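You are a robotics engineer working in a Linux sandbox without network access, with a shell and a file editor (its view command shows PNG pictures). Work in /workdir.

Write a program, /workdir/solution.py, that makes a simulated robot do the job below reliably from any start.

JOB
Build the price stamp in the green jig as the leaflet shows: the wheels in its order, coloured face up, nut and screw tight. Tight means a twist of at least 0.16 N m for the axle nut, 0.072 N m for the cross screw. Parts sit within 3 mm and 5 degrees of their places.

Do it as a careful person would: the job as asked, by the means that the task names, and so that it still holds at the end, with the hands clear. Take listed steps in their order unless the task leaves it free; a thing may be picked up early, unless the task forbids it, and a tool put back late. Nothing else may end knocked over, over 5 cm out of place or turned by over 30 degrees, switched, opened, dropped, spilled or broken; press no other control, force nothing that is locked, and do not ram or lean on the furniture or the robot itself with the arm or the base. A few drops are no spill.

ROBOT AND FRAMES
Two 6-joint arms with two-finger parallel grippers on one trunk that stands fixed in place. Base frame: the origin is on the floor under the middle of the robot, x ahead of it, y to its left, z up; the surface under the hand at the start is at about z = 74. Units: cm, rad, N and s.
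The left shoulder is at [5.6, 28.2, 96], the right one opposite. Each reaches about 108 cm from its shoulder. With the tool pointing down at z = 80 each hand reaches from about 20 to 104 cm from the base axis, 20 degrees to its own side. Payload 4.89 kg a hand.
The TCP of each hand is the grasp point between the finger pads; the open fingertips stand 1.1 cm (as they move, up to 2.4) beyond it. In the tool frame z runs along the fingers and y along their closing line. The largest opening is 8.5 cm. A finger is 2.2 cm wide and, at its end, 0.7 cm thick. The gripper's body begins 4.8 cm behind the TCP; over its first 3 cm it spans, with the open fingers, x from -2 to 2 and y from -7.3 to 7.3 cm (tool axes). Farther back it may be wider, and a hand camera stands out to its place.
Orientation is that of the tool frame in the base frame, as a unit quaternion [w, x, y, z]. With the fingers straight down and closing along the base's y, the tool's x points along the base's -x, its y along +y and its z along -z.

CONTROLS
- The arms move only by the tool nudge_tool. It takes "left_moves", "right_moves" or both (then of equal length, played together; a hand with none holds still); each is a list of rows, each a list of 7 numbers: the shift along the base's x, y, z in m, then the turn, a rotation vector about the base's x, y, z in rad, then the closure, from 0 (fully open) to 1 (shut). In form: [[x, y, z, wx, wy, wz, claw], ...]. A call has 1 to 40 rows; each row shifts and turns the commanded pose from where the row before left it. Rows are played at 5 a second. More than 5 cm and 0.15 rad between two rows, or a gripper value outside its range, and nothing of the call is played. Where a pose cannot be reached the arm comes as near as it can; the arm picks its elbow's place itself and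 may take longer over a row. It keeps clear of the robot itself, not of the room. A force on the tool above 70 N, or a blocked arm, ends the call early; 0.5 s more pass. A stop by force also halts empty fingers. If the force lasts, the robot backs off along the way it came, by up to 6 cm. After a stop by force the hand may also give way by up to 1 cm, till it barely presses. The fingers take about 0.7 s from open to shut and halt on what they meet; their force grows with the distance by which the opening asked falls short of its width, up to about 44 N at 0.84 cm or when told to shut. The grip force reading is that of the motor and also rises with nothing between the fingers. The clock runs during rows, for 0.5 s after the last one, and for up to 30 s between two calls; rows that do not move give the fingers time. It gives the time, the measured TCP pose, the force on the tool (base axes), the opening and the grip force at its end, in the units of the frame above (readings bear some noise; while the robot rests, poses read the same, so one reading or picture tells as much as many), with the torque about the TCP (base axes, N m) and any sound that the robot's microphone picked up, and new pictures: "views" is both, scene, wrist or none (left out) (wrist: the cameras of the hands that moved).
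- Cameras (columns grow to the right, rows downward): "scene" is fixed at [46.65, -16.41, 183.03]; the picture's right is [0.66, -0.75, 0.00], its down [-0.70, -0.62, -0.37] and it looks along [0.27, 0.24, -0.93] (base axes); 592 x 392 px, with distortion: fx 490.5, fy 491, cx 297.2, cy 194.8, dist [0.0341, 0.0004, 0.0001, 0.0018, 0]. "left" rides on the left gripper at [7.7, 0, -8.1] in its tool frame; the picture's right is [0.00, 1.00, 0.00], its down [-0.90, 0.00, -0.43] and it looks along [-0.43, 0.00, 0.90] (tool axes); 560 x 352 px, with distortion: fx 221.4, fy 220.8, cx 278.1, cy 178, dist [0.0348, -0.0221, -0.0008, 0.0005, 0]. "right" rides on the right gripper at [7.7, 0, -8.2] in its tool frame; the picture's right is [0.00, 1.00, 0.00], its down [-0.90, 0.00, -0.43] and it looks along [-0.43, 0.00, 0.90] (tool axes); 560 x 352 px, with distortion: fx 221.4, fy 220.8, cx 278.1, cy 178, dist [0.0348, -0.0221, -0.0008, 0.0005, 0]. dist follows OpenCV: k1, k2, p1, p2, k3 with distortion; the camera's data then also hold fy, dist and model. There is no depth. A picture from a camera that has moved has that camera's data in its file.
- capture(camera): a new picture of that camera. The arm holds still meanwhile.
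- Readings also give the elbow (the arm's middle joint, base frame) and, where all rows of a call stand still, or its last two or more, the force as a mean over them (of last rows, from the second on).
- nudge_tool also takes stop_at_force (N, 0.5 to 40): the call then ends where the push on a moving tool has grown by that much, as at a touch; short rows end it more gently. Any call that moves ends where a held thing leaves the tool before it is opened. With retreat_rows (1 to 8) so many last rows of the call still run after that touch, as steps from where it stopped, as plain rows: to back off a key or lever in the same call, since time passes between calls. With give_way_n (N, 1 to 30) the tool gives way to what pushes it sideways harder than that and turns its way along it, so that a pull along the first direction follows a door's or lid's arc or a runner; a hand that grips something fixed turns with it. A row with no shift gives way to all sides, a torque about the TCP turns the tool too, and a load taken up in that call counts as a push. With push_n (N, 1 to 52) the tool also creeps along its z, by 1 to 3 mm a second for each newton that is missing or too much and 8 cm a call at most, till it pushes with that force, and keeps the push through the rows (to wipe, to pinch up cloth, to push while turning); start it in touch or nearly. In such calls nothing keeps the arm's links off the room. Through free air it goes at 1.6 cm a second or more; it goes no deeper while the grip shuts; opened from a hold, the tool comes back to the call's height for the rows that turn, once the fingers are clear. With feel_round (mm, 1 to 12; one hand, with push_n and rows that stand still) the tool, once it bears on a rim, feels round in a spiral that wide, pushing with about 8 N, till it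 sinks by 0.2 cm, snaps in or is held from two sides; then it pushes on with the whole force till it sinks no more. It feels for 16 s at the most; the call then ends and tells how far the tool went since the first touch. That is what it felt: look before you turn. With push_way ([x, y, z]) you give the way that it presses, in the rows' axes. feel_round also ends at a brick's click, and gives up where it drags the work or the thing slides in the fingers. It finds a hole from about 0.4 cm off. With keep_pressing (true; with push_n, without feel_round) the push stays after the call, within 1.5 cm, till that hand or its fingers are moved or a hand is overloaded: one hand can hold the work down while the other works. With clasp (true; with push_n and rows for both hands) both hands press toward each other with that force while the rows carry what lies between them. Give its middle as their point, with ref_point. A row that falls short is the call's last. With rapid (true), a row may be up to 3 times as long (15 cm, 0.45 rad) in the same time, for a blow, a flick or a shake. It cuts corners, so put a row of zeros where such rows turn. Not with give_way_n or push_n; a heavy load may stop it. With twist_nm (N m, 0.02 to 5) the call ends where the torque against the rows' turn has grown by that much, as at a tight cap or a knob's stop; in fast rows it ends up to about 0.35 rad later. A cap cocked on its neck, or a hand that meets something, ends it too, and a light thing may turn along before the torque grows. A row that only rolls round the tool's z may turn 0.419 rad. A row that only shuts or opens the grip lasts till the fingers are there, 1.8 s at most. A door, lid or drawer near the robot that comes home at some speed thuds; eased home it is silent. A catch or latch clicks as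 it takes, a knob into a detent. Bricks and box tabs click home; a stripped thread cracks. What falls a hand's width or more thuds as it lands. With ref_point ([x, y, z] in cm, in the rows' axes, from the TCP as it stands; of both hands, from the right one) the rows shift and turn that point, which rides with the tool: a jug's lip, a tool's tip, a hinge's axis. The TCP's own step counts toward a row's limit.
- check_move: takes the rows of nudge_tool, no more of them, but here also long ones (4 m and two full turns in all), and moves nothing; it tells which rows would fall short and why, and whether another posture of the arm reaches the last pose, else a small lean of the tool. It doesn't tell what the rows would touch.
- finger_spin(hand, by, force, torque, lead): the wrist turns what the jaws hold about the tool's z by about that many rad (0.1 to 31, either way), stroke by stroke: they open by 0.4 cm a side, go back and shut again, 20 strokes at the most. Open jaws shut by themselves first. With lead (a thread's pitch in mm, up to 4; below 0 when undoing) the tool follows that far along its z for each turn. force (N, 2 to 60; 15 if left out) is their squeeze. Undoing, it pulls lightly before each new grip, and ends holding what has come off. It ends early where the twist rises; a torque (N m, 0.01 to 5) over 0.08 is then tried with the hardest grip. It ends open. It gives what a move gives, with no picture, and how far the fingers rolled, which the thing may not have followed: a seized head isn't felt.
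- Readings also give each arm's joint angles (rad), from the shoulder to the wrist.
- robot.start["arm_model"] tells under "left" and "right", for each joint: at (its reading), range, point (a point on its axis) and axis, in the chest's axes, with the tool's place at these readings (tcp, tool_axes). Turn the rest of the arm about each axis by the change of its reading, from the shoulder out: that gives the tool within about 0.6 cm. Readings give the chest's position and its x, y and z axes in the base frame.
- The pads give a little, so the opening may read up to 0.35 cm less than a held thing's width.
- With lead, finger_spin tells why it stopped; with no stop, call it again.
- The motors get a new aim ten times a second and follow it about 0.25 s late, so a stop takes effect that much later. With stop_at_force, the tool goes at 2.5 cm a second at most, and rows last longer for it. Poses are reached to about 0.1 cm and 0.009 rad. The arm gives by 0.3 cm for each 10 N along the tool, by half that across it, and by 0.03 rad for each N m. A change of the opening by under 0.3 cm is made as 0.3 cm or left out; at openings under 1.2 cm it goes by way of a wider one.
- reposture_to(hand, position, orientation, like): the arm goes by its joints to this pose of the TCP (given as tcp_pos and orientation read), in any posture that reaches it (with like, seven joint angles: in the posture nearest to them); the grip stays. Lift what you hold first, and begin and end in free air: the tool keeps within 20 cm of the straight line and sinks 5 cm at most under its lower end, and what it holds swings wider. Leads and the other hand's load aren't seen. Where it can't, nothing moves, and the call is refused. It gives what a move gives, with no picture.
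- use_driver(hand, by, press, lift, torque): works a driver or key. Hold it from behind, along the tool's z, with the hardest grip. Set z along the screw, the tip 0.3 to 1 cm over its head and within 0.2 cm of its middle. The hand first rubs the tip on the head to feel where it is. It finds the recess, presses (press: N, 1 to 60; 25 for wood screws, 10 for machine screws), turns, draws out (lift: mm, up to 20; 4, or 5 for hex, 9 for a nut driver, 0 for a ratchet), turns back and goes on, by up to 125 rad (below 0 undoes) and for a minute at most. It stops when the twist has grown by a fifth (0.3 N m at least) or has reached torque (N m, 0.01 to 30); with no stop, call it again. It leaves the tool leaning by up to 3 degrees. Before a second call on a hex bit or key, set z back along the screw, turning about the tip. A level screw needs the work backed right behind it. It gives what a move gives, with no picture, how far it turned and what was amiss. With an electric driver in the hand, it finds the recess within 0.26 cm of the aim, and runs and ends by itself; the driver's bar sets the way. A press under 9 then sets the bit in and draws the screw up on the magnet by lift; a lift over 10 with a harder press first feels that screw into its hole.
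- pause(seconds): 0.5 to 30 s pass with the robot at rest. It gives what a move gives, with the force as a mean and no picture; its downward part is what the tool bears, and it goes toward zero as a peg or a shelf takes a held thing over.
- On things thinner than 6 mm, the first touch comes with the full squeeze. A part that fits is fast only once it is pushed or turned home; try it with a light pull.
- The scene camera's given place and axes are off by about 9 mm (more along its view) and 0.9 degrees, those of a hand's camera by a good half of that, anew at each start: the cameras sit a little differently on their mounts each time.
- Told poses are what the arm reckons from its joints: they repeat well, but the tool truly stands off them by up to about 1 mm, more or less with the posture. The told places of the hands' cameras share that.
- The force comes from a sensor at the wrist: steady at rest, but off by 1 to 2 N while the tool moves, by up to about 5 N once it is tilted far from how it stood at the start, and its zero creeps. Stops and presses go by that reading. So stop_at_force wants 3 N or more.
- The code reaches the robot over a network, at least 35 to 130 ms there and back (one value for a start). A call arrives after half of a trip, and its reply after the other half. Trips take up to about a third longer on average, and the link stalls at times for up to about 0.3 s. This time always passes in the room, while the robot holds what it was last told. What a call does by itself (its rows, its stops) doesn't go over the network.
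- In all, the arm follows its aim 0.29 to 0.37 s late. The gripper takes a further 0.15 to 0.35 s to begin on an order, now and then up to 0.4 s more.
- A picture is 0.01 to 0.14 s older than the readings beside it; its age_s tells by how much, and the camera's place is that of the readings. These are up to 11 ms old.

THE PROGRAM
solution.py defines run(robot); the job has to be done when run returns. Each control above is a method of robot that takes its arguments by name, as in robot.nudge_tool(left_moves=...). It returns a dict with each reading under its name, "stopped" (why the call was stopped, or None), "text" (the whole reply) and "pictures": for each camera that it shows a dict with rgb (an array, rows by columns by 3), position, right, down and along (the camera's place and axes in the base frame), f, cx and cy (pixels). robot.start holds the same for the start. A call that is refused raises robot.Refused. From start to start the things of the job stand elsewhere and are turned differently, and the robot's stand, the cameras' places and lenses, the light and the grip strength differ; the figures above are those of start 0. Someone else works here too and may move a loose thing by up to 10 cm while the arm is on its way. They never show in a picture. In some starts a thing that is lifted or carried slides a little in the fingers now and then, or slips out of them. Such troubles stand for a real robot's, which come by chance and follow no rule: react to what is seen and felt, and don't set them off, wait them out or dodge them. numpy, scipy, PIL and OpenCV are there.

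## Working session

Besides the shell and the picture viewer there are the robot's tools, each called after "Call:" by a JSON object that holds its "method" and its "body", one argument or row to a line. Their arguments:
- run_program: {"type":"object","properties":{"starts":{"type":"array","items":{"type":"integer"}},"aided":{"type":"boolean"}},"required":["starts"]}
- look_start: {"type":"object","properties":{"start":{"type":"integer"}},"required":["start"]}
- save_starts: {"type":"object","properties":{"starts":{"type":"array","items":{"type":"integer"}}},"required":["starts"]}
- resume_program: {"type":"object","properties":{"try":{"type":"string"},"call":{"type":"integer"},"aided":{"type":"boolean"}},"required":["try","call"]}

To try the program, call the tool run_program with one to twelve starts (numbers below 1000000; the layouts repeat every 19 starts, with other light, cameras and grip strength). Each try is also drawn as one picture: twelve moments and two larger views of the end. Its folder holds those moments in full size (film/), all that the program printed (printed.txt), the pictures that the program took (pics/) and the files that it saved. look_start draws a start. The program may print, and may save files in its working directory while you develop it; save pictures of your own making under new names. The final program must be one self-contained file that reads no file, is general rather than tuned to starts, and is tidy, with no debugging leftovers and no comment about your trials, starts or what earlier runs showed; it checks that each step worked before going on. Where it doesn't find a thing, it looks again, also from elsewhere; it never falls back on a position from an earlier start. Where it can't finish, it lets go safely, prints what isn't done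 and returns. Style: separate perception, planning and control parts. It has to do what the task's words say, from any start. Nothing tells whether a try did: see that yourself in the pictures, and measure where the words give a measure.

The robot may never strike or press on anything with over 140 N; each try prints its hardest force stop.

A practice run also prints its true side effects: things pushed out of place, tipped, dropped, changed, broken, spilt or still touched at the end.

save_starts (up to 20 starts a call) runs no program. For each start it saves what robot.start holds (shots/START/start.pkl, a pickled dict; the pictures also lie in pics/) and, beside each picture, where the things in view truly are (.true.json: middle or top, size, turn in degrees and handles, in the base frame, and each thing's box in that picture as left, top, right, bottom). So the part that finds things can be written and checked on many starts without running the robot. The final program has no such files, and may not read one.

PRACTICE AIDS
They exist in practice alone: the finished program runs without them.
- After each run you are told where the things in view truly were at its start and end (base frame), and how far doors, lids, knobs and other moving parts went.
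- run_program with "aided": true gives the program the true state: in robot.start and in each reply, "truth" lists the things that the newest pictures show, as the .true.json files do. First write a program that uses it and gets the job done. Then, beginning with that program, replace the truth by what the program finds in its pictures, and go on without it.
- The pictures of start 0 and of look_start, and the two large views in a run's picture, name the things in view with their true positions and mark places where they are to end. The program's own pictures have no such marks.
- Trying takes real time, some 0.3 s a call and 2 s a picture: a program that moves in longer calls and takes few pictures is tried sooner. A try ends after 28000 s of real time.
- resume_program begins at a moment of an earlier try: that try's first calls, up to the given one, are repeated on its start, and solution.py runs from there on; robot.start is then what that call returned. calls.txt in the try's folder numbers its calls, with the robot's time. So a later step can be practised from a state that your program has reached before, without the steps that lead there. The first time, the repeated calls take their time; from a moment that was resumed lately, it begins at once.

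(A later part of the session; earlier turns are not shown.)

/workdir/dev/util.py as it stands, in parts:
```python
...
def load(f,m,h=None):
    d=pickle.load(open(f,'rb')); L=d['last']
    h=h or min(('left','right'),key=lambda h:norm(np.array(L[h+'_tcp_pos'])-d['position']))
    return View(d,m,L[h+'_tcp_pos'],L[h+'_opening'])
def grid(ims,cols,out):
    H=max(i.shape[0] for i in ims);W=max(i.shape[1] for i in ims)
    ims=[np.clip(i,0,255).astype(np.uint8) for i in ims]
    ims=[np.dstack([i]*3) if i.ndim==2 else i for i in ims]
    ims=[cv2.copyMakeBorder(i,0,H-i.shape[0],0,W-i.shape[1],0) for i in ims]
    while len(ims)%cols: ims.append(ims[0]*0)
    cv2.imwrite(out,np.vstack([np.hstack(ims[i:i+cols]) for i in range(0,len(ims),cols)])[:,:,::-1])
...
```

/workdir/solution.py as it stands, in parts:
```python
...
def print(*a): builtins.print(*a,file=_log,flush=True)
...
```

View /workdir/start0/pics/000_scene.png

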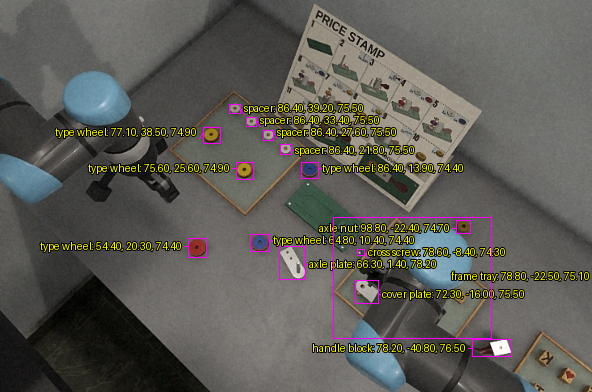

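```bash
cd /workdir/tmp && cat e1.py e2.py e3.py e4.py
```

```text
def run(robot):
    rb,L,R=setup(robot)
    R.move(pose((60,-42,100),DOWN))
    F=locate(rb,L,'axle plate',AXLE_SHAPE,(65.6,-.8,77),rad(-20),'ax',guess=lambda t:level_pose(t['centre'][:2]+[74],rad(t['yaw']))@pose((-2.3,0,0)))
    L.grip(3)
    T=tips_at(apply(F,(0,0,5.8)),tool_axes(yaw_of(F)),.8)
    L.move(over(T,90)); L.settle(shifted(T,EZ*4)); L.move(T,stride=.5,stop_at_force=5); st(L,'at grasp')
    L.grip(0); st(L,'gripped'); G=inverse(L.tool)@F
    L.move(shifted(L.tool,EZ*4)); st(L,'lifted')
    G,_=in_hand(L,AXLE_SHAPE,G,'axh0')
    goal=JIG@pose((0,0,JIG_TOP))
    L.move(shifted(goal,EZ*4)@inverse(G)); L.settle(shifted(goal,EZ*2.5)@inverse(G))
    G,v=in_hand(L,AXLE_SHAPE,G,'axh1')
    b=fit([v],JIG_SHAPE,JIG,(.3,.3,.3,0,0,.02),blockers=[Body(AXLE_SHAPE,v.tool@G)]); print('jig',show(b.frame),b.support)
    goal=b.frame@pose((0,0,JIG_TOP))
    L.settle(shifted(goal,EZ*.7)@inverse(G)); st(L,'hover')
    descend(L,1.2,step=.1); print('plate at',show(L.tool@G)); extra(L)
    L.grip(3); st(L,'released'); extra(L)
    L.move(shifted(L.tool,EZ*6)); v=snap(L,'axp')
    b=fit([v],AXLE_SHAPE,goal,(.3,.3,.3,.02,.02,.05)); print('placed',show(b.frame),b.support)
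    L.move(up(L,95),pose((55,35,98),DOWN))
    P=b.frame
    # block
    def gb(t):
        F=level_pose(t['centre'],rad(t['yaw']))@pose(rotation=rot(EY*rad(t['tilt'])))
        return F@pose((-3.15,0,-3.08))
    F=locate(rb,R,'handle block',BLOCK_SHAPE,(79,-42,77),rad(0),'bl',guess=gb,spread=(.5,.5,.5,.02,.1,.1))
    R.grip(4.5)
    T=F@tips_at((0,0,3.6),tool_axes(0),2.6)
    R.move(over(T,92),T@pose((0,0,-5))); R.settle(T@pose((0,0,-4))); R.move(T,stride=.5,stop_at_force=5); st(R,'at grasp')
    R.grip(0); st(R,'gripped'); G=inverse(R.tool)@F
    R.move(shifted(R.tool,EZ*6)); st(R,'lifted')
    G,_=in_hand(R,BLOCK_SHAPE,G,'blh0')
    goal=P@pose((BLOCK_X,0,PLATE))
    print('roll',np.degrees(R.linkage.roll(goal@inverse(G))),R.linkage.posture(goal@inverse(G)) is not None)
    R.move(up(R,92),over(goal@inverse(G),92)); R.settle(shifted(goal,EZ*3.5)@inverse(G))
    G,v=in_hand(R,BLOCK_SHAPE,G,'blh1')
    b=fit([v],JIG_SHAPE,JIG,(.3,.3,.3,0,0,.02),blockers=[Body(BLOCK_SHAPE,v.tool@G),Body(AXLE_SHAPE,P)]); print('jig',show(b.frame),b.support)
    b=fit([v],AXLE_SHAPE,b.frame@pose((0,0,JIG_TOP)),(.3,.3,.0,0,0,.03),blockers=[Body(BLOCK_SHAPE,v.tool@G)]); print('plate',show(b.frame),b.support)
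    goal=b.frame@pose((BLOCK_X,0,PLATE))
    R.settle(shifted(goal,EZ*1.4)@inverse(G)); st(R,'hover')
    descend(R,2,step=.1); print('block at',show(R.tool@G),'goal',show(goal)); extra(R)
    for f in (10,10):
        descend(R,1,force=f,step=.1); print('block at',show(R.tool@G)); extra(R)
    R.grip(4.5); st(R,'released'); extra(R)
    R.move(shifted(R.tool,EZ*6)); v=snap(R,'blp')
    b=fit([v],BLOCK_SHAPE,goal,(.3,.3,.3,.02,.02,.05)); print('placed',show(b.frame),b.support)
    R.move(up(R,95),pose((60,-42,100),DOWN))
def stack(L,shape,G,z,tag,offs,thick):
    P=level_pose((79.78,8.46,74.97),rad(-90))
    A=tool_axes(rad(-90))
    def at(p): return pose(np.array(p)-A@G[:3,3],A)
    top=P[2,3]+AXLE
    L.move(up(L,90),over(at(P[:3,3]),90)); L.settle(at((79.78,8.46-3,top+.6)))
    G,v=in_hand(L,shape,G,tag+'h1')
    b=fit([v],JIG_SHAPE,JIG,(.3,.3,.3,0,0,.02),blockers=[Body(shape,v.tool@G),Body(AXLE_SHAPE,P),Body(BLOCK_SHAPE,P@pose((4.3,0,.4)))]); print('jig',show(b.frame),b.support)
    b=fit([v],AXLE_SHAPE,P,(.3,.3,.05,0,0,.01),blockers=[Body(shape,v.tool@G),Body(BLOCK_SHAPE,P@pose((4.3,0,.4)))]); print('plate',show(b.frame),b.support)
    c=b.frame[:3,3].copy(); c[2]=top
    for o in offs:
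        L.move(at(c+(o[0],o[1],.4))); L.settle(at(c+(o[0],o[1],.3)))
        print('try',o,'actual',(L.tool@G)[:3,3]-c)
        s=descend(L,1.3,force=4,step=.1); print('    at',(L.tool@G)[:3,3]-c)
        if s and len(o)>2:
            L.play(np.zeros((2,6)),push_n=8,feel_round=o[2]); st(L,'feel'); extra(L); print('    at',(L.tool@G)[:3,3]-c)
        if o is not offs[-1]:
            L.move(shifted(L.tool,EZ*(top+.5-(L.tool@G)[2,3])),stride=.3); 
            G,v=in_hand(L,shape,G,tag+'h2')
    descend(L,(L.tool@G)[2,3]-z+.3,force=5,step=.4); print('    at',(L.tool@G)[:3,3]-c,'above seat',(L.tool@G)[2,3]-z); extra(L)
    snap(L,tag+'down')
    L.grip(L.opening+.9); st(L,'released'); extra(L)
    L.move(shifted(L.tool,EZ*8),stride=2); snap(L,tag+'after')
def run(robot):
    rb,L,R=setup(robot)
    F=locate(rb,L,'type wheel',WHEEL_SHAPE,(54.4,20.3,74.5),rad(-20),'w',z=88,guess=lambda t:level_pose(t['centre'][:2]+[74],rad(t['yaw']+18)))
    L.grip(5.2)
    T=tips_at(apply(F,(0,0,.15)),tool_axes(yaw_of(F)+rad(-18)),3.9)
    L.move(over(T,82)); L.settle(shifted(T,EZ*2)); L.move(T,stride=.3,stop_at_force=5); st(L,'at grasp')
    L.grip(0); st(L,'gripped'); G=inverse(L.tool)@F
    L.move(shifted(L.tool,EZ*4)); st(L,'lifted')
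    G,_=in_hand(L,WHEEL_SHAPE,G,'wh0')
    stack(L,WHEEL_SHAPE,G,75.37,'w',[(0,0),(.1,0),(.2,0),(0,.1),(0,.2),(0,-.2),(.35,0,4),(0,0)],.9)
    F=locate(rb,L,'spacer',SPACER_SHAPE,(86.4,21.8,75.5),rad(0),'s',z=90,guess=lambda t:level_pose(t['centre'][:2]+[75.3],0))
    L.grip(3.6)
    T=tips_at(apply(F,(0,0,-.02)),tool_axes(rad(-45)),2.6)
    L.move(over(T,84)); L.settle(shifted(T,EZ*2)); L.move(T,stride=.3,stop_at_force=5); st(L,'at grasp')
    L.grip(0); st(L,'gripped'); G=inverse(L.tool)@F
    L.move(shifted(L.tool,EZ*4),stride=1); st(L,'lifted')
    G,_=in_hand(L,SPACER_SHAPE,G,'sh0')
    stack(L,SPACER_SHAPE,G,76.27,'s',[(0,0),(.1,0),(.2,0),(0,.2),(0,-.3,4),(0,0)],.4)
    L.move(up(L,95),pose((55,35,98),DOWN))
def stack(L,shape,G,z,tag):
    P=PL
    A=tool_axes(rad(-90))
    def at(p): return pose(np.array(p)-A@G[:3,3],A)
    top=P[2,3]+AXLE
    L.move(up(L,90),over(at(P[:3,3]),90)); L.settle(at((79.78,8.46-3,top+.6)))
    G,v=in_hand(L,shape,G,tag+'h1',spread=(.2,.1,.01,.005,.01,.02))
    b=fit([v],AXLE_SHAPE,P,(.3,.3,.01,0,0,.01),blockers=[Body(shape,v.tool@G),Body(BLOCK_SHAPE,P@pose((4.3,0,.4))),Body(Shape([prism(circle(2.1),.4,z-P[2,3])]),P)]); print('plate',show(b.frame),b.support)
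    c=b.frame[:3,3].copy(); c[2]=top
    peck(L,at(c),.8,.13)
    s=descend(L,(L.tool@G)[2,3]-z+.5,force=5,step=.4); print('    at',(L.tool@G)[:3,3]-c,'above seat',(L.tool@G)[2,3]-z); extra(L)
    L.grip(L.opening+.9); extra(L)
    L.move(shifted(L.tool,EZ*(87-L.tool[2,3])),stride=2); snap(L,tag+'after')
def run(robot):
    rb,L,R=setup(robot)
    z=76.65
    for k,(w,s) in enumerate([((64.8,10.4,74),27.6),((86.4,13.9,74),33.4),((75.6,25.6,74.5),39.2),((77.1,38.5,74.5),None)]):
        F=locate(rb,L,'type wheel',WHEEL_SHAPE,w,rad(-10),f'w{k}',z=90,guess=lambda t:level_pose(t['centre'][:2]+[t['foot_top_z'][0]],rad(t['yaw']+18)),spread=(.5,.5,.01,0,0,.2))
        L.grip(5.2)
        h=(yaw_of(F)+rad(18)+rad(18))%rad(36)-rad(18)
        T=tips_at(apply(F,(0,0,.15)),tool_axes(h),3.9)
        L.move(over(T,88)); L.settle(shifted(T,EZ*2)); L.move(T,stride=.3,stop_at_force=5); st(L,'at grasp')
        L.grip(0); st(L,'gripped'); G=inverse(L.tool)@F
        L.move(shifted(L.tool,EZ*4))
        stack(L,WHEEL_SHAPE,G,z,f'w{k}'); z+=.9
        if s is None: break
        F=locate(rb,L,'spacer',SPACER_SHAPE,(86.4,s,75.5),rad(0),f's{k}',z=90,guess=lambda t:level_pose(t['centre'][:2]+[75.3],0),spread=(.5,.5,.01,0,0,0))
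        L.grip(3.6)
        T=tips_at(apply(F,(0,0,.02)),tool_axes(rad(-45)),2.6)
        L.move(over(T,84)); L.settle(shifted(T,EZ*2)); L.move(T,stride=.3,stop_at_force=5); st(L,'at grasp')
        L.grip(0); st(L,'gripped'); G=inverse(L.tool)@F
        L.move(shifted(L.tool,EZ*4),stride=1)
        stack(L,SPACER_SHAPE,G,z,f's{k}'); z+=.4
    L.move(up(L,95),pose((55,35,98),DOWN))
    F=locate(rb,R,'cover plate',COVER_SHAPE,(72.3,-16,75.5),rad(0),'c',z=90,guess=lambda t:level_pose(t['centre'][:2]+[75.3],rad(t['yaw']))@pose((-2.3,0,0)),spread=(.5,.5,.01,0,0,.1))
    R.grip(4.2)
    T=F@tips_at((2.3,0,-.1),tool_axes(math.pi),3)
    R.move(over(T,86)); R.settle(shifted(T,EZ*2)); R.move(T,stride=.3,stop_at_force=5); st(R,'at grasp')
    R.grip(0); st(R,'gripped'); G=inverse(R.tool)@F
    R.move(shifted(R.tool,EZ*4),stride=1)
    goal=PL@pose((0,0,AXLE))
    R.move(up(R,90),over(goal@inverse(G),90)); R.settle(shifted(goal,(-3.5,0,.8))@inverse(G))
    G,v=in_hand(R,COVER_SHAPE,G,'ch1',spread=(.2,.1,.01,.005,.01,.02))
    b=fit([v],BLOCK_SHAPE,PL@pose((4.3,0,.4)),(.3,.3,.01,0,0,.02),blockers=[Body(COVER_SHAPE,v.tool@G)]); print('block',show(b.frame),b.support)
    goal=b.frame@pose((-4.3,0,AXLE-.4))
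    peck(R,goal@inverse(G),.8,.13)
    descend(R,2,step=.2); print('cover',show(R.tool@G)); snap(R,'cdown')
    R.grip(4); R.move(shifted(R.tool,EZ*5)); snap(R,'cafter')
    R.move(up(R,95),pose((60,-42,100),DOWN))
def stack(L,shape,G,z,tag):
    P=PL
    A=tool_axes(rad(-90))
    def at(p): return pose(np.array(p)-A@G[:3,3],A)
    top=P[2,3]+AXLE
    L.move(up(L,90),over(at(P[:3,3]),90)); L.settle(at((79.78,8.46-3,top+.6)))
    G,v=in_hand(L,shape,G,tag+'h1',spread=(.2,.1,.01,.005,.01,.02))
    b=fit([v],AXLE_SHAPE,P,(.3,.3,.01,0,0,.01),blockers=[Body(shape,v.tool@G),Body(BLOCK_SHAPE,P@pose((4.3,0,.4))),Body(Shape([prism(circle(2.1),.4,z-P[2,3])]),P)]); print('plate',show(b.frame),b.support)
    c=b.frame[:3,3].copy(); c[2]=top
    peck(L,at(c),.8,.13)
    s=descend(L,(L.tool@G)[2,3]-z+.5,force=5,step=.4); print('    at',(L.tool@G)[:3,3]-c,'above seat',(L.tool@G)[2,3]-z); extra(L)
    L.grip(L.opening+.9); extra(L)
    L.move(shifted(L.tool,EZ*(87-L.tool[2,3])),stride=2); snap(L,tag+'after')
def first(rb,L,R):
    z=76.65
    for k,(w,s) in enumerate([((64.8,10.4,74),27.6),((86.4,13.9,74),33.4),((75.6,25.6,74.5),39.2),((77.1,38.5,74.5),None)]):
        F=locate(rb,L,'type wheel',WHEEL_SHAPE,w,rad(-10),f'w{k}',z=90,guess=lambda t:level_pose(t['centre'][:2]+[t['foot_top_z'][0]],rad(t['yaw']+18)),spread=(.5,.5,.01,0,0,.2))
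        L.grip(5.2)
        h=(yaw_of(F)+rad(18)+rad(18))%rad(36)-rad(18)
        T=tips_at(apply(F,(0,0,.15)),tool_axes(h),3.9)
        L.move(over(T,88)); L.settle(shifted(T,EZ*2)); L.move(T,stride=.3,stop_at_force=5); st(L,'at grasp')
        L.grip(0); st(L,'gripped'); G=inverse(L.tool)@F
        L.move(shifted(L.tool,EZ*4))
        stack(L,WHEEL_SHAPE,G,z,f'w{k}'); z+=.9
        if s is None: break
        F=locate(rb,L,'spacer',SPACER_SHAPE,(86.4,s,75.5),rad(0),f's{k}',z=90,guess=lambda t:level_pose(t['centre'][:2]+[75.3],0),spread=(.5,.5,.01,0,0,0))
        L.grip(3.6)
        T=tips_at(apply(F,(0,0,.02)),tool_axes(rad(-45)),2.6)
        L.move(over(T,84)); L.settle(shifted(T,EZ*2)); L.move(T,stride=.3,stop_at_force=5); st(L,'at grasp')
        L.grip(0); st(L,'gripped'); G=inverse(L.tool)@F
        L.move(shifted(L.tool,EZ*4),stride=1)
        stack(L,SPACER_SHAPE,G,z,f's{k}'); z+=.4
    L.move(up(L,95),pose((55,35,98),DOWN))
    F=locate(rb,R,'cover plate',COVER_SHAPE,(72.3,-16,75.5),rad(0),'c',z=90,guess=lambda t:level_pose(t['centre'][:2]+[75.3],rad(t['yaw']))@pose((-2.3,0,0)),spread=(.5,.5,.01,0,0,.1))
    R.grip(4.2)
    T=F@tips_at((2.3,0,-.1),tool_axes(math.pi),3)
    R.move(over(T,86)); R.settle(shifted(T,EZ*2)); R.move(T,stride=.3,stop_at_force=5); st(R,'at grasp')
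    R.grip(0); st(R,'gripped'); G=inverse(R.tool)@F
    R.move(shifted(R.tool,EZ*4),stride=1)
    goal=PL@pose((0,0,AXLE))
    R.move(up(R,90),over(goal@inverse(G),90)); R.settle(shifted(goal,(-3.5,0,.8))@inverse(G))
    G,v=in_hand(R,COVER_SHAPE,G,'ch1',spread=(.2,.1,.01,.005,.01,.02))
    b=fit([v],BLOCK_SHAPE,PL@pose((4.3,0,.4)),(.3,.3,.01,0,0,.02),blockers=[Body(COVER_SHAPE,v.tool@G)]); print('block',show(b.frame),b.support)
    goal=b.frame@pose((-4.3,0,AXLE-.4))
    peck(R,goal@inverse(G),.8,.13)
    descend(R,2,step=.2); print('cover',show(R.tool@G)); snap(R,'cdown')
    R.grip(4); R.move(shifted(R.tool,EZ*5)); snap(R,'cafter')
    R.move(up(R,95),pose((60,-42,100),DOWN))

def nut(rb,L,R):
    print('NUT')
    F=locate(rb,R,'axle nut',NUT_SHAPE,(98.8,-22.4,74.7),rad(5),'n',z=86,tilt=rad(18),guess=lambda t:level_pose(t['centre'][:2]+[74],0),spread=(.5,.5,.01,0,0,0))
    R.grip(4)
    T=tips_at(apply(F,(0,0,.5)),tool_axes(rad(5),rad(18)),2.8)
    R.move(shifted(T,EZ*5)); R.settle(shifted(T,EZ*2)); R.move(T,stride=.3,stop_at_force=5); st(R,'at grasp')
    R.grip(0); st(R,'gripped'); G=inverse(R.tool)@F
    R.move(shifted(R.tool,(-3,0,12)))
    snap(R,'nh0')
    S=level_pose((64,-1,74),0)@inverse(G)
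    R.move(over(S,89),shifted(S,EZ*1)); descend(R,2,step=.2); R.grip(4); R.move(shifted(R.tool,EZ*8)); R.move(up(R,95),pose((60,-42,100),DOWN))
    F=locate(rb,L,'axle nut',NUT_SHAPE,(64,-1,74.7),rad(-10),'nn',z=88,guess=lambda t:level_pose(t['centre'][:2]+[74],0),spread=(.5,.5,.01,0,0,0))
    L.grip(4)
    T=tips_at(apply(F,(0,0,.3)),tool_axes(rad(-10)),2.8)
    L.move(shifted(T,EZ*5)); L.settle(shifted(T,EZ*2)); L.move(T,stride=.3,stop_at_force=5); st(L,'at grasp')
    L.grip(0); st(L,'gripped'); G=inverse(L.tool)@F
    A=tool_axes(rad(0))
    def at(p): return pose(np.array(p)-A@G[:3,3],A)
    top=PL[2,3]+AXLE
    L.move(up(L,90),over(at(PL[:3,3]),90)); L.settle(at((79.8+3,8.5,top+.6)))
    G,v=in_hand(L,NUT_SHAPE,G,'nh1',spread=(.2,.1,.01,.005,.01,0))
    b=fit([v],AXLE_SHAPE,PL,(.3,.3,.01,0,0,.0),blockers=[Body(NUT_SHAPE,v.tool@G),Body(COVER_SHAPE,PL@pose((0,0,6.6))),Body(BLOCK_SHAPE,PL@pose((4.3,0,.4))),Body(Shape([prism(circle(2.1),.4,6.6)]),PL)]); print('plate',show(b.frame),b.support)
    c=b.frame[:3,3].copy(); c[2]=top
    L.settle(at(c+(0,0,.3))); descend(L,2,force=4,step=.1); print('   at',(L.tool@G)[:3,3]-c); snap(L,'ndown')
    print('MARK nut on axle')
    for k in range(3):
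        L.reply=rb.finger_spin(hand='left',by=3.0,force=20,torque=.2,lead=1.25); st(L,'spin'); extra(L); print('   at',(L.tool@G)[:3,3]-c, 'yaw',np.degrees(split_axes(L.tool[:3,:3])[0])); snap(L,f'nspin{k}'); print(truth(rb,'axle nut',c))
def run(robot):
    rb,L,R=setup(robot)
    first(rb,L,R); nut(rb,L,R)
```

```bash
cd /workdir/tmp && cat e5.py e6.py e7.py e8.py t13.py meas.py; ls ../runs/005_start0 | head -50; cat ../shots/0/pics/*scene*.true.json | head -c 2500
```

```text
def run(robot):
    rb,L,R=setup(robot)
    c=np.array((79.8,8.5,83.4))
    for k in range(4):
        L.reply=rb.finger_spin(hand='left',by=20.0,force=20,torque=.22,lead=1.25); st(L,'spin'); extra(L); print('yaw',np.degrees(split_axes(L.tool[:3,:3])[0])); snap(L,f'nspin{k}'); print(truth(rb,'axle nut',c),truth(rb,'cover plate',c)['yaw'])
        print({k:v for k,v in L.reply.items() if not k.startswith(('left_','right_','text','truth','chest'))})
        if L.reply['stopped']: break
    L.move(shifted(L.tool,EZ*6)); snap(L,'ndone')
    L.move(up(L,95),pose((55,35,98),DOWN))
    R.move(pose((70,-12,92),DOWN))
    k=0
    for h,t in ((0,0),(50,0),(-50,0),(100,0),(20,20),(-100,0)):
        A=tool_axes(rad(h),rad(t)); T=aim_at((78.6,-8.4,74.3) if k==0 else p,A,22 if k==0 else 17.5); 
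        R.move(T); snap(R,f'sc{k}'); k+=1; tr=truth(rb,'cross screw',c); print(tr); p=tr['centre']
def run(robot):
    rb,L,R=setup(robot)
    F=find_screw(rb,R,(78.6,-8.4),'sa')
    R.grip(2.8)
    T=tips_at(apply(F,(0,0,.88))*(1,1,0)+(0,.45,74.1),tool_axes(yaw_of(F)-rad(90)),1.8)
    R.move(over(T,86)); R.settle(shifted(T,EZ*3)); R.move(T,stride=.3,stop_at_force=4); st(R,'at grasp')
    R.grip(0); st(R,'gripped'); R.move(shifted(R.tool,EZ*5),stride=1); snap(R,'sl0')
    S=pose((61,-9,T[2,3]),T[:3,:3]); R.move(over(S,R.tool[2,3]),shifted(S,EZ*.5)); descend(R,1,force=4,step=.1); R.grip(2.8); R.move(shifted(R.tool,EZ*4))
    F=find_screw(rb,R,(61,-9.4),'sb')
    R.grip(1.4)
    c=apply(F,(0,0,0.05)); T=tips_at((c[0],c[1],74),tool_axes(yaw_of(F)+math.pi),.4)
    R.move(over(T,80)); R.settle(shifted(T,EZ*.6)); descend(R,1.2,force=4,step=.1); R.move(shifted(R.tool,EZ*.05)); st(R,'at grasp')
    R.grip(0); st(R,'gripped'); G=inverse(R.tool)@F; R.move(shifted(R.tool,EZ*5),stride=1); st(R,'lifted')
    G,v=in_hand(R,SCREW_SHAPE,G,'sh0',spread=(.03,.1,.3,.2,.01,0)); print('G',G)
    A=tool_axes(rad(-90),rad(-45)); R.move(tips_at((58,-5,86),A,.4)); st(R,'offer')
    H=R.tool@G; head=apply(H,(0,0,SCREW-SCREW_HEAD)); z=-H[:3,2]; x=-EX; x=unit(x-z*(x@z)); B=np.column_stack([x,np.cross(z,x),z]); print('head',head,B)
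    L.grip(1.8)
    for k,d in enumerate((14,8,4,2)):
        T=tips_at(head-z*d,B,.9); L.move(T,stop_at_force=6) if k>1 else L.move(T); st(L,'near %d'%d); print('  err',(L.tool-T)[:3,3]); extra(L); snap(L,f'hl{k}'); snap(R,f'hr{k}')
    r=rb.capture(camera='scene')
    T=tips_at(head,B,.9); L.settle(tips_at(head-z*.8,B,.9)); L.move(T,stride=.1,stop_at_force=4); st(L,'at head'); print('  err',(L.tool-T)[:3,3]); extra(L); snap(L,'hl5'); snap(R,'hr5')
    L.grip(0); st(L,'gripped'); extra(L); snap(L,'hl6'); snap(R,'hr6')
    R.grip(1.5); st(R,'let go'); L.reply=R.reply; L.move(L.tool@pose((0,0,-2.5)),stride=.5); st(L,'back'); snap(L,'hl7'); snap(R,'hr7')
def twist(L,by,nm):
    t0=L.reading('torque')[2]
    s=L.play([[0,0,0,0,0,-.02]]*int(by/.02),twist_nm=nm); st(L,'twist'); extra(L); print('   t0',t0,'yaw',np.degrees(split_axes(L.tool[:3,:3])[0]))
    L.reply=L.robot.pause(seconds=.5); st(L,'   pause')
def run(robot):
    rb,L,R=setup(robot)
    L.closure=1.0
    L.move(L.tool@pose((0,0,-6))); R.move(R.tool@pose((0,0,-6)),pose((60,-42,100),DOWN))
    G=pose((0,0,fingertip(.87)+SCREW-SCREW_HEAD),np.diag([1.,-1,-1]))
    A=tool_axes(0)
    def at(p): return pose(np.array(p)-A@G[:3,3],A)
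    C=level_pose((79.8,8.5,81.57),rad(-89))
    hole=apply(C,(4.3,0,.38))
    L.move(over(at(hole),90)); L.settle(at(hole+(1.5,0,.6)))
    G,v=in_hand(L,SCREW_SHAPE,G,'sh1',spread=(.2,.1,.05,.1,.02,0)); print(G)
    b=fit([v],COVER_SHAPE,C,(.3,.3,.01,0,0,.03),blockers=[Body(SCREW_SHAPE,v.tool@G),Body(NUT_SHAPE,C@pose((0,0,.4)))]); print('cover',show(b.frame),b.support)
    hole=apply(b.frame,(4.3,0,.38))
    peck(L,at(hole),.6,.1); snap(L,'sd0')
    descend(L,1.5,force=4,step=.1); print('   at',(L.tool@G)[:3,3]-hole); snap(L,'sd1'); print(truth(rb,'cross screw',hole))
    for k in range(6):
        L.reply=rb.finger_spin(hand='left',by=16.0,force=20,torque=.1,lead=.7); st(L,'spin'); extra(L); print('yaw',np.degrees(split_axes(L.tool[:3,:3])[0])); snap(L,f'sspin{k}'); print(truth(rb,'cross screw',hole))
        if L.reply['stopped']: break
    L.grip(0); st(L,'gripped')
    for nm in (.08,.12,.2,.3,.4): twist(L,.6,nm); snap(L,'x'); print(truth(rb,'cross screw',hole))
def tz(L,n=4):
    o=[]
    for _ in range(n):
        L.reply=L.robot.pause(seconds=.5); o.append(L.reading('torque')[2])
    return np.array(o)
def state(rb,L,tag):
    t0=L.reading('torque')[2]; t=tz(L); L.look()
    y={k:truth(rb,k,np.array((80,4))) ['yaw'] for k in ('cross screw','handle block','cover plate','axle plate')}
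    print(tag,'hand %.1f'%np.degrees(split_axes(L.tool[:3,:3])[0]),'Tz',t0,t,'op',L.opening,L.reading('gripper_force'),list(y.values()))
def run(robot):
    rb,L,R=setup(robot)
    state(rb,L,'open')
    L.grip(0); state(rb,L,'shut')
    for k in range(14):
        L.play([[0,0,0,0,0,-.035 if k<8 else -.15]]); state(rb,L,'cw')
    L.grip(1.5); state(rb,L,'open'); L.grip(0); state(rb,L,'shut')
    for k in range(14):
        L.play([[0,0,0,0,0,.035 if k<8 else .15]]); state(rb,L,'ccw')
    L.grip(1.5); state(rb,L,'open')
exec(open('/workdir/dev/util.py').read())
import time
for S in (0,19):
  s=pickle.load(open(f'runs/005_start{S}/start.pkl','rb')); M=pickle.load(open('tmp/m6.pkl','rb'))
  for h in ('left','right'):
    m=Mount(qpose(s,h),s['pictures'][h])
    vs=[load(f'runs/005_start{S}/{h[0]}j{k}.pkl',m,h) for k in range(0,19,2)]
    t=time.time(); F=find_jig(vs[:2]); print(show(F),time.time()-t)
    b=calibrate(vs,F); print(show(b.frame),b.support,offset_between(M[(S,h,'tcp')],m.true),time.time()-t)
exec(open('/workdir/dev/util.py').read())
def edge_search(v,P,T,reach):
    uv=v.project(P); t=unit(v.project(P+.02*T)-uv); n=np.stack([-t[:,1],t[:,0]],1)
    s=np.arange(-reach-1,reach+1.01,.25)
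    prof=sum(sample(v.rgb,uv[:,None]+s[None,:,None]*n[:,None]+k*t[:,None],cv2.INTER_CUBIC) for k in(-1,0,1))/3
    g=np.linalg.norm(prof[:,4:]-prof[:,:-4],axis=2); s=s[2:-2]
    peak=(g[:,1:-1]>=g[:,:-2])&(g[:,1:-1]>g[:,2:])
    sc=np.where(peak,np.minimum(g[:,1:-1],25)*np.exp(-.5*(s[1:-1]/(reach*.6))**2),0)
    i=sc.argmax(1)+1; r=np.arange(len(P))
    a,b,c=g[r,i-1],g[r,i],g[r,i+1]
    off=s[i]+.25*np.clip(.5*(a-c)/np.minimum(a-2*b+c,-1e-6),-1,1)
    ok=(sc.max(1)>0)&(uv>3).all(1)&(uv<v.size-4).all(1)
    return uv+n*off[:,None],n,np.where(ok,np.clip((b-3)/10,0,1),0)
def fit(build,x0,F,views,free=(0,1,5),mount=False,reaches=(4,3,2,2,1.5,1.5,1.5,1.5),names=None):
    x=np.array(x0,float)+np.random.RandomState(0).rand(len(x0))*.003; m=views[0].mount
    for reach in reaches:
        sh=build(*x); D=[]
        for k in range(len(x)):
            for e in (1e-4,-1e-4):
                y=x.copy(); y[k]+=e; p=build(*y).points
                if len(p)==len(sh.points): break
            D.append((p-sh.points)/e)
        JJ=[];rr=[];ww=[]
        for v in views:
            idx=sh.outline(apply(inverse(F),v.eye)); Pl=sh.points[idx]; P=apply(F,Pl)
            tg,n,w=edge_search(v,P,sh.tangents[idx]@F[:3,:3].T,reach)
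            uv=v.project(P); r=((tg-uv)*n).sum(1); J=[]
            for k in free:
                J.append(((v.project(apply(stepped(F,np.eye(6)[k]*1e-4),Pl))-uv)*n).sum(1)/1e-4)
            for d in D: J.append(((v.project(apply(F,Pl+d[idx]*1e-4))-uv)*n).sum(1)/1e-4)
            if mount:
                t0=m.true
                for k in range(6):
                    m.true=stepped(t0,np.eye(6)[k]*1e-4); J.append(((v.project(P)-uv)*n).sum(1)/1e-4)
                m.true=t0
            JJ.append(np.array(J).T);rr.append(r);ww.append(w)
        J=np.vstack(JJ);r=np.concatenate(rr);w0=np.concatenate(ww); d=np.zeros(J.shape[1])
        for _ in range(5):
            w=w0/(1+((r-J@d)/(reach*.25))**2)
            d=np.linalg.solve(J.T@(J*w[:,None])+np.eye(J.shape[1])*5,J.T@(w*r))
        st=np.zeros(6); st[list(free)]=d[:len(free)]; F=stepped(F,st); x+=d[len(free):len(free)+len(x)]
        if mount: m.true=stepped(m.true,d[-6:])
    print('pose',F[:3,3],'yaw %.2f lean %.2f'%(np.degrees(yaw_of(F)),np.degrees(lean_of(F))),'rms %.3f'%np.sqrt((w*r*r).sum()/w.sum()), dict(zip(build.__code__.co_varnames,np.round(x,3).tolist())))
    if mount: d=inverse(m.told)@m.true; print('  mount',d[:3,3],np.degrees(rotvec(d[:3,:3])))
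    return F,x
def overlay(v,sh,F,size=440):
    idx=sh.outline(apply(inverse(F),v.eye)); uv=v.project(apply(F,sh.points[idx]))
    c=(uv.min(0)+uv.max(0))/2; h=(uv.max(0)-uv.min(0)).max()/2+8; k=size/2/h
    im=cv2.warpAffine(v.rgb*1.4,np.array([[k,0,size/2-k*c[0]],[0,k,size/2-k*c[1]]]),(size,size),flags=cv2.INTER_CUBIC)
    im=np.clip(im,0,255).astype(np.uint8)
    for p in (uv-c)*k+size/2: cv2.circle(im,tuple(np.round(p).astype(int).tolist()),1,(255,0,255),-1)
    return im[::-1,::-1]
calls.txt
film
film.png
lj0.pkl
lj1.pkl
lj10.pkl
lj11.pkl
lj12.pkl
lj13.pkl
lj14.pkl
lj15.pkl
lj16.pkl
lj17.pkl
lj18.pkl
lj2.pkl
lj3.pkl
lj4.pkl
lj5.pkl
lj6.pkl
lj7.pkl
lj8.pkl
lj9.pkl
pics
printed.txt
rj0.pkl
rj1.pkl
rj10.pkl
rj11.pkl
rj12.pkl
rj13.pkl
rj14.pkl
rj15.pkl
rj16.pkl
rj17.pkl
rj18.pkl
rj2.pkl
rj3.pkl
rj4.pkl
rj5.pkl
rj6.pkl
rj7.pkl
rj8.pkl
rj9.pkl
solution.py
start.pkl
{"time_s": 0.0, "things": [{"name": "axle plate", "centre": [66.3, 1.4, 78.2], "size": [7.6, 3.0, 8.5], "yaw": 71.0, "tilt": 0, "foot_top_z": [74.0, 82.5], "box": [279, 246, 305, 279]}, {"name": "handle block", "centre": [78.2, -40.8, 76.5], "size": [9.5, 2.8, 6.2], "yaw": 143.0, "tilt": 18, "foot_top_z": [72.1, 80.9], "box": [472, 339, 511, 356]}, {"name": "cover plate", "centre": [72.3, -16.0, 75.5], "size": [7.6, 3.0, 0.4], "yaw": -90.0, "tilt": 0, "foot_top_z": [75.3, 75.7], "box": [355, 280, 378, 303]}, {"name": "type wheel", "centre": [54.4, 20.3, 74.4], "size": [4.1, 3.9, 0.9], "yaw": -22.0, "tilt": 0, "foot_top_z": [74.0, 74.9], "box": [188, 238, 206, 257]}, {"name": "spacer", "centre": [86.4, 39.2, 75.5], "size": [2.6, 2.6, 0.4], "yaw": -90.0, "tilt": 0, "foot_top_z": [75.3, 75.7], "box": [229, 104, 240, 113]}, {"name": "type wheel", "centre": [86.4, 13.9, 74.4], "size": [4.1, 3.9, 0.9], "yaw": -33.0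, "tilt": 0, "foot_top_z": [74.0, 74.9], "box": [301, 162, 318, 178]}, {"name": "spacer", "centre": [86.4, 33.4, 75.5], "size": [2.6, 2.6, 0.4], "yaw": -90.0, "tilt": 0, "foot_top_z": [75.3, 75.7], "box": [246, 117, 256, 126]}, {"name": "type wheel", "centre": [64.8, 10.4, 74.4], "size": [4.1, 3.9, 0.9], "yaw": -62.0, "tilt": 0, "foot_top_z": [74.0, 74.9], "box": [250, 234, 269, 251]}, {"name": "spacer", "centre": [86.4, 27.6, 75.5], "size": [2.6, 2.6, 0.4], "yaw": -90.0, "tilt": 0, "foot_top_z": [75.3, 75.7], "box": [263, 130, 273, 140]}, {"name": "type wheel", "centre": [75.6, 25.6, 74.9], "size": [4.1, 3.9, 0.9], "yaw": 166.0, "tilt": 0, "foot_top_z": [74.5, 75.4], "box": [236, 162, 253, 179]}, {"name": "spacer", "centre": [86.4, 21.8, 75.5], "size": [2.6, 2.6, 0.4], "yaw": -90.0, "tilt": 0, "foot_top_z": [75.3, 75.7], "box": [280, 144, 291, 154]}, {"name": "type wheel", "centre": [77.1, 38.5, 74.9], "size": [4.1, 3.9, 0.9], "yaw": -127.0, "tilt": 0, "foot_top_z": [74.5, 75.4], "box": [203, 127, 220, 143]}, {"name": "axle nut", "centre": [98.8, -22.4, 74.7], "size": [2.8, 2.8, 1.4], "yaw": 62.0, "tilt": 0, "foot_top_z": [74.0, 75.4], "box": [456, 220, 470, 233]}, {"name": "cross screw", "centre": [78.6, -8.4, 74.3], "size": [0.9, 0.9, 1.8], "yaw": -65.0, "tilt": 80, "foot_top_z": [73.6, 75.1], "box": [357, 249, 364, 255]}, {"name": "stubby screwdriver", "centre": [72.3, -27.5, 76.1], "size": [9.5, 3.6, 3.3], "yaw": -90.0, "tilt": 0, "foot_top_z": [74.5, 77.8], "handles": [[72.3, -24.9, 76.1]]}, {"name": "frame tray", "centre": [78.8, -22.5, 75.1], "
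```

```bash
cd /workdir && python3 -c "
import json,glob
for s in (0,1,2):
    seen={}
    for f in sorted(glob.glob(f'shots/{s}/pics/*.true.json')):
        for t in json.load(open(f))['things']:
            seen[(t['name'],tuple(t['centre']))]=t
    print(s)
    for k,t in sorted(seen.items()):
        if t['name'] not in ('spacer','type wheel'): print('  ',t['name'],t['centre'],t['size'],t['yaw'],t.get('tilt'),t.get('foot_top_z'))
"; cat runs/005_start0/solution.py | tail -40; head -c 1500 runs/005_start0/printed.txt
```

```text
0
   axle nut [98.8, -22.4, 74.7] [2.8, 2.8, 1.4] 62.0 0 [74.0, 75.4]
   axle plate [66.3, 1.4, 78.2] [7.6, 3.0, 8.5] 71.0 0 [74.0, 82.5]
   cover plate [72.3, -16.0, 75.5] [7.6, 3.0, 0.4] -90.0 0 [75.3, 75.7]
   cross screw [78.6, -8.4, 74.3] [0.9, 0.9, 1.8] -65.0 80 [73.6, 75.1]
   frame tray [78.8, -22.5, 75.1] [26.0, 23.0, 2.2] -90.0 0 [74.0, 76.2]
   handle block [78.2, -40.8, 76.5] [9.5, 2.8, 6.2] 143.0 18 [72.1, 80.9]
   stubby screwdriver [72.3, -27.5, 76.1] [9.5, 3.6, 3.3] -90.0 0 [74.5, 77.8]
1
   axle nut [80.3, -33.6, 74.7] [2.8, 2.8, 1.4] -59.0 0 [74.0, 75.4]
   axle plate [74.8, -13.3, 78.7] [7.6, 3.0, 8.5] -76.0 0 [74.5, 83.0]
   cover plate [69.3, -8.6, 75.5] [7.6, 3.0, 0.4] -91.0 0 [75.3, 75.7]
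   cross screw [59.2, -32.3, 74.3] [0.9, 0.9, 1.8] 126.0 80 [73.6, 75.1]
   frame tray [75.7, -15.3, 75.1] [26.0, 23.0, 2.2] -91.0 0 [74.0, 76.2]
   handle block [54.1, 2.8, 76.5] [9.5, 2.8, 6.2] -123.0 18 [72.1, 80.9]
   stubby screwdriver [69.1, -20.1, 76.1] [9.5, 3.6, 3.3] -91.0 0 [74.5, 77.8]
2
   axle nut [60.9, 1.8, 74.7] [2.8, 2.8, 1.4] 110.0 0 [74.0, 75.4]
   axle plate [65.0, -15.8, 78.7] [7.6, 3.0, 8.5] -78.0 0 [74.5, 83.0]
   cover plate [58.8, -16.8, 75.5] [7.6, 3.0, 0.4] -78.0 0 [75.3, 75.7]
   cross screw [93.0, -16.5, 74.4] [0.9, 0.9, 1.8] -12.0 79 [73.7, 75.0]
   frame tray [66.5, -21.8, 75.1] [26.0, 23.0, 2.2] -78.0 0 [74.0, 76.2]
   handle block [75.6, 14.8, 76.9] [9.5, 2.8, 6.2] -148.0 5 [73.5, 80.4]
   stubby screwdriver [61.1, -28.1, 76.1] [9.5, 3.6, 3.3] -78.0 0 [74.5, 77.8]
def Rz(a): return Rot.from_rotvec([0,0,np.radians(a)]).as_matrix()
def Ry(a): return Rot.from_rotvec([0,np.radians(a),0]).as_matrix()
def Rx(a): return Rot.from_rotvec([np.radians(a),0,0]).as_matrix()
class X:
    def __init__(s,robot):
        s.r=robot; s.last=robot.start; s.cl={'left':0,'right':0}; s.n=0
    def pose(s,h): return np.array(s.last[h+'_tcp_pos']),qmat(s.last[h+'_orientation'])
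    def nudge(s,h,rows,**kw):
        s.last=s.r.nudge_tool(**{h+'_moves':[[float(v) for v in r] for r in rows]},**kw); return s.last
    def go(s,h,p,R=None,cl=None,step=4.,**kw):
        p0,R0=s.pose(h)
        if R is None: R=R0
        if cl is not None: s.cl[h]=cl
        d=np.array(p)-p0; w=Rot.from_matrix(R@R0.T).as_rotvec()
        n=int(max(1,np.ceil(np.linalg.norm(d)/step),np.ceil(np.linalg.norm(w)/0.14)))
        r=s.nudge(h,[list(d/n/100)+list(w/n)+[s.cl[h]]]*n,**kw)
        p1,R1=s.pose(h)
        print('go',h,np.round(p,2),'err',np.round(p1-p,3),np.round(Rot.from_matrix(R1@R.T).as_rotvec(),4),'t',r['t'],'stop',r['stopped'],'F',r[h+'_wrist_force'],'op',r[h+'_opening'])
        return r
    def snap(s,cam,name):
        r=s.r.capture(camera=cam)
        d=dict(r['pictures'][cam]); d['read']={k:v for k,v in r.items() if k!='pictures'}; d['last']={k:v for k,v in s.last.items() if k!='pictures'}
        pickle.dump(d,open(name+'.pkl','wb'))
        return r
    def look(s,h,target,dist,R,name):
        "camera's axis through target"
        c=np.array([7.7,0,-8.1]); a=np.array([-.43,0,.903])
        p=np.array(target)-R@(c+a*dist)
        s.go(h,p,R); return s.snap(h,name)
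def run(robot):
    x=X(robot)
    pickle.dump({k:v for k,v in robot.start.items()},open('start.pkl','wb'))
    x.go('left',[55,45,100],DOWN)
    J=np.array([79.6,3.5,75])
    lst=[(0,0,30,0,0),(0,0,30,-6,-22),(0,0,30,-6,22),(0,0,30,14,20),(0,0,30,14,-20),(0,-15,40,0,0),(0,0,22,0,0),(0,0,22,0,-11),(0,0,22,0,11),(0,0,22,8,0),(0,-25,22,0,0),(0,30,24,0,0),
         (45,0,22,0,0),(90,0,22,0,0),(90,0,26,-12,8),(-45,0,22,0,0),(-90,0,22,0,0),(-90,0,26,-12,-8),(0,0,17,0,0)]
    for h in ('right','left'):
        for i,(yaw,tilt,d,dx,dy) in enumerate(lst):
            x.look(h,J+[dx,dy,0],d,Rz(yaw)@Ry(-tilt)@DOWN,f'{h[0]}j{i}')
        x.go(h,[55,-45 if h=='right' else 45,100],DOWN)
go left [ 55  45 100] err [-0.04 -0.04  0.04] [-0.004 -0.002  0.   ] t 1.7 stop None F [0.0, -0.7, -0.5] op 8.51
go right [74.4   3.5  93.99] err [-0.06 -0.03 -0.01] [-0.002  0.     0.   ] t 3.9 stop None F [-1.1, -0.7, 0.4] op 8.51
go right [ 68.4  -18.5   93.99] err [ 0.08  0.03 -0.01] [0.002 0.    0.   ] t 5.9 stop None F [-0.1, -0.4, 0.4] op 8.51
go right [68.4  25.5  93.99] err [-0.07 -2.95 -0.1 ] [ 0.002 -0.002  0.   ] t 9.3 stop None F [-0.5, 0.0, 0.4] op 8.51
go right [88.4  23.5  93.99] err [-19.88  -1.05  -0.08] [ 0.004 -0.004  0.   ] t 10.3 stop None F [-0.8, 0.1, 0.0] op 8.51
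go right [ 88.4  -16.5   93.99] err [-0.03  0.05  0.09] [ 0.004 -0.002  0.   ] t 13.5 stop None F [-0.7, 0.6, 0.7] op 8.51
go right [ 77.68   3.5  104.52] err [ 4.914 -9.56  -5.114] [ 0.     -0.1337  0.    ] t 15.3 stop None F [-0.1, -0.5, 0.7] op 8.51
go right [77.84  3.5  86.77] err [-0.05  -0.04   0.014] [ 0.     0.002 -0.002] t 17.2 stop None F [-0.2, -0.2, 0.3] op 8.51
go right [77.84 -7.5  86.77] err [ 0.04  -0.01  -0.016] [ 0.002  0.002 -0.002] t 18.6 stop None F [-0.4, -0.3, -0.3] op 8.51
go right [77.84 14.5  86.77] err [-0.05   0.    -0.056] [-0.002 -0.004  0.006] t 20.8 stop None F [-0.5, -0.5, 0.0] op 8.51
go right [85.84  3.5  86.77] err [-2.16   2.68  -0.046] [ 0.002 -0.004  0.   ] t 22.5 stop None F [-0.3, 0.3, 0.4] op 8.51
go right [82.98  3.5  86.41] err [0.593 2.53  0.363] [ 0.0059 -0.4303 -0.0013] t 23.5 stop None F [-0.2, -0.3, 0.3] op 8.51
go right [70.55  3.5  85.44] err
```

```bash
cd /workdir && cat > tmp/t14.py <<'E'
exec(open('/workdir/dev/util.py').read())
ims=[pickle.load(open(f'shots/{s}/start.pkl','rb'))['pictures']['scene']['rgb'] for s in range(19)]
grid(ims[1:10],3,'tmp/a.png'); grid(ims[10:19],3,'tmp/b.png')
E
python3 tmp/t14.py
```

```text
(no output)
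```

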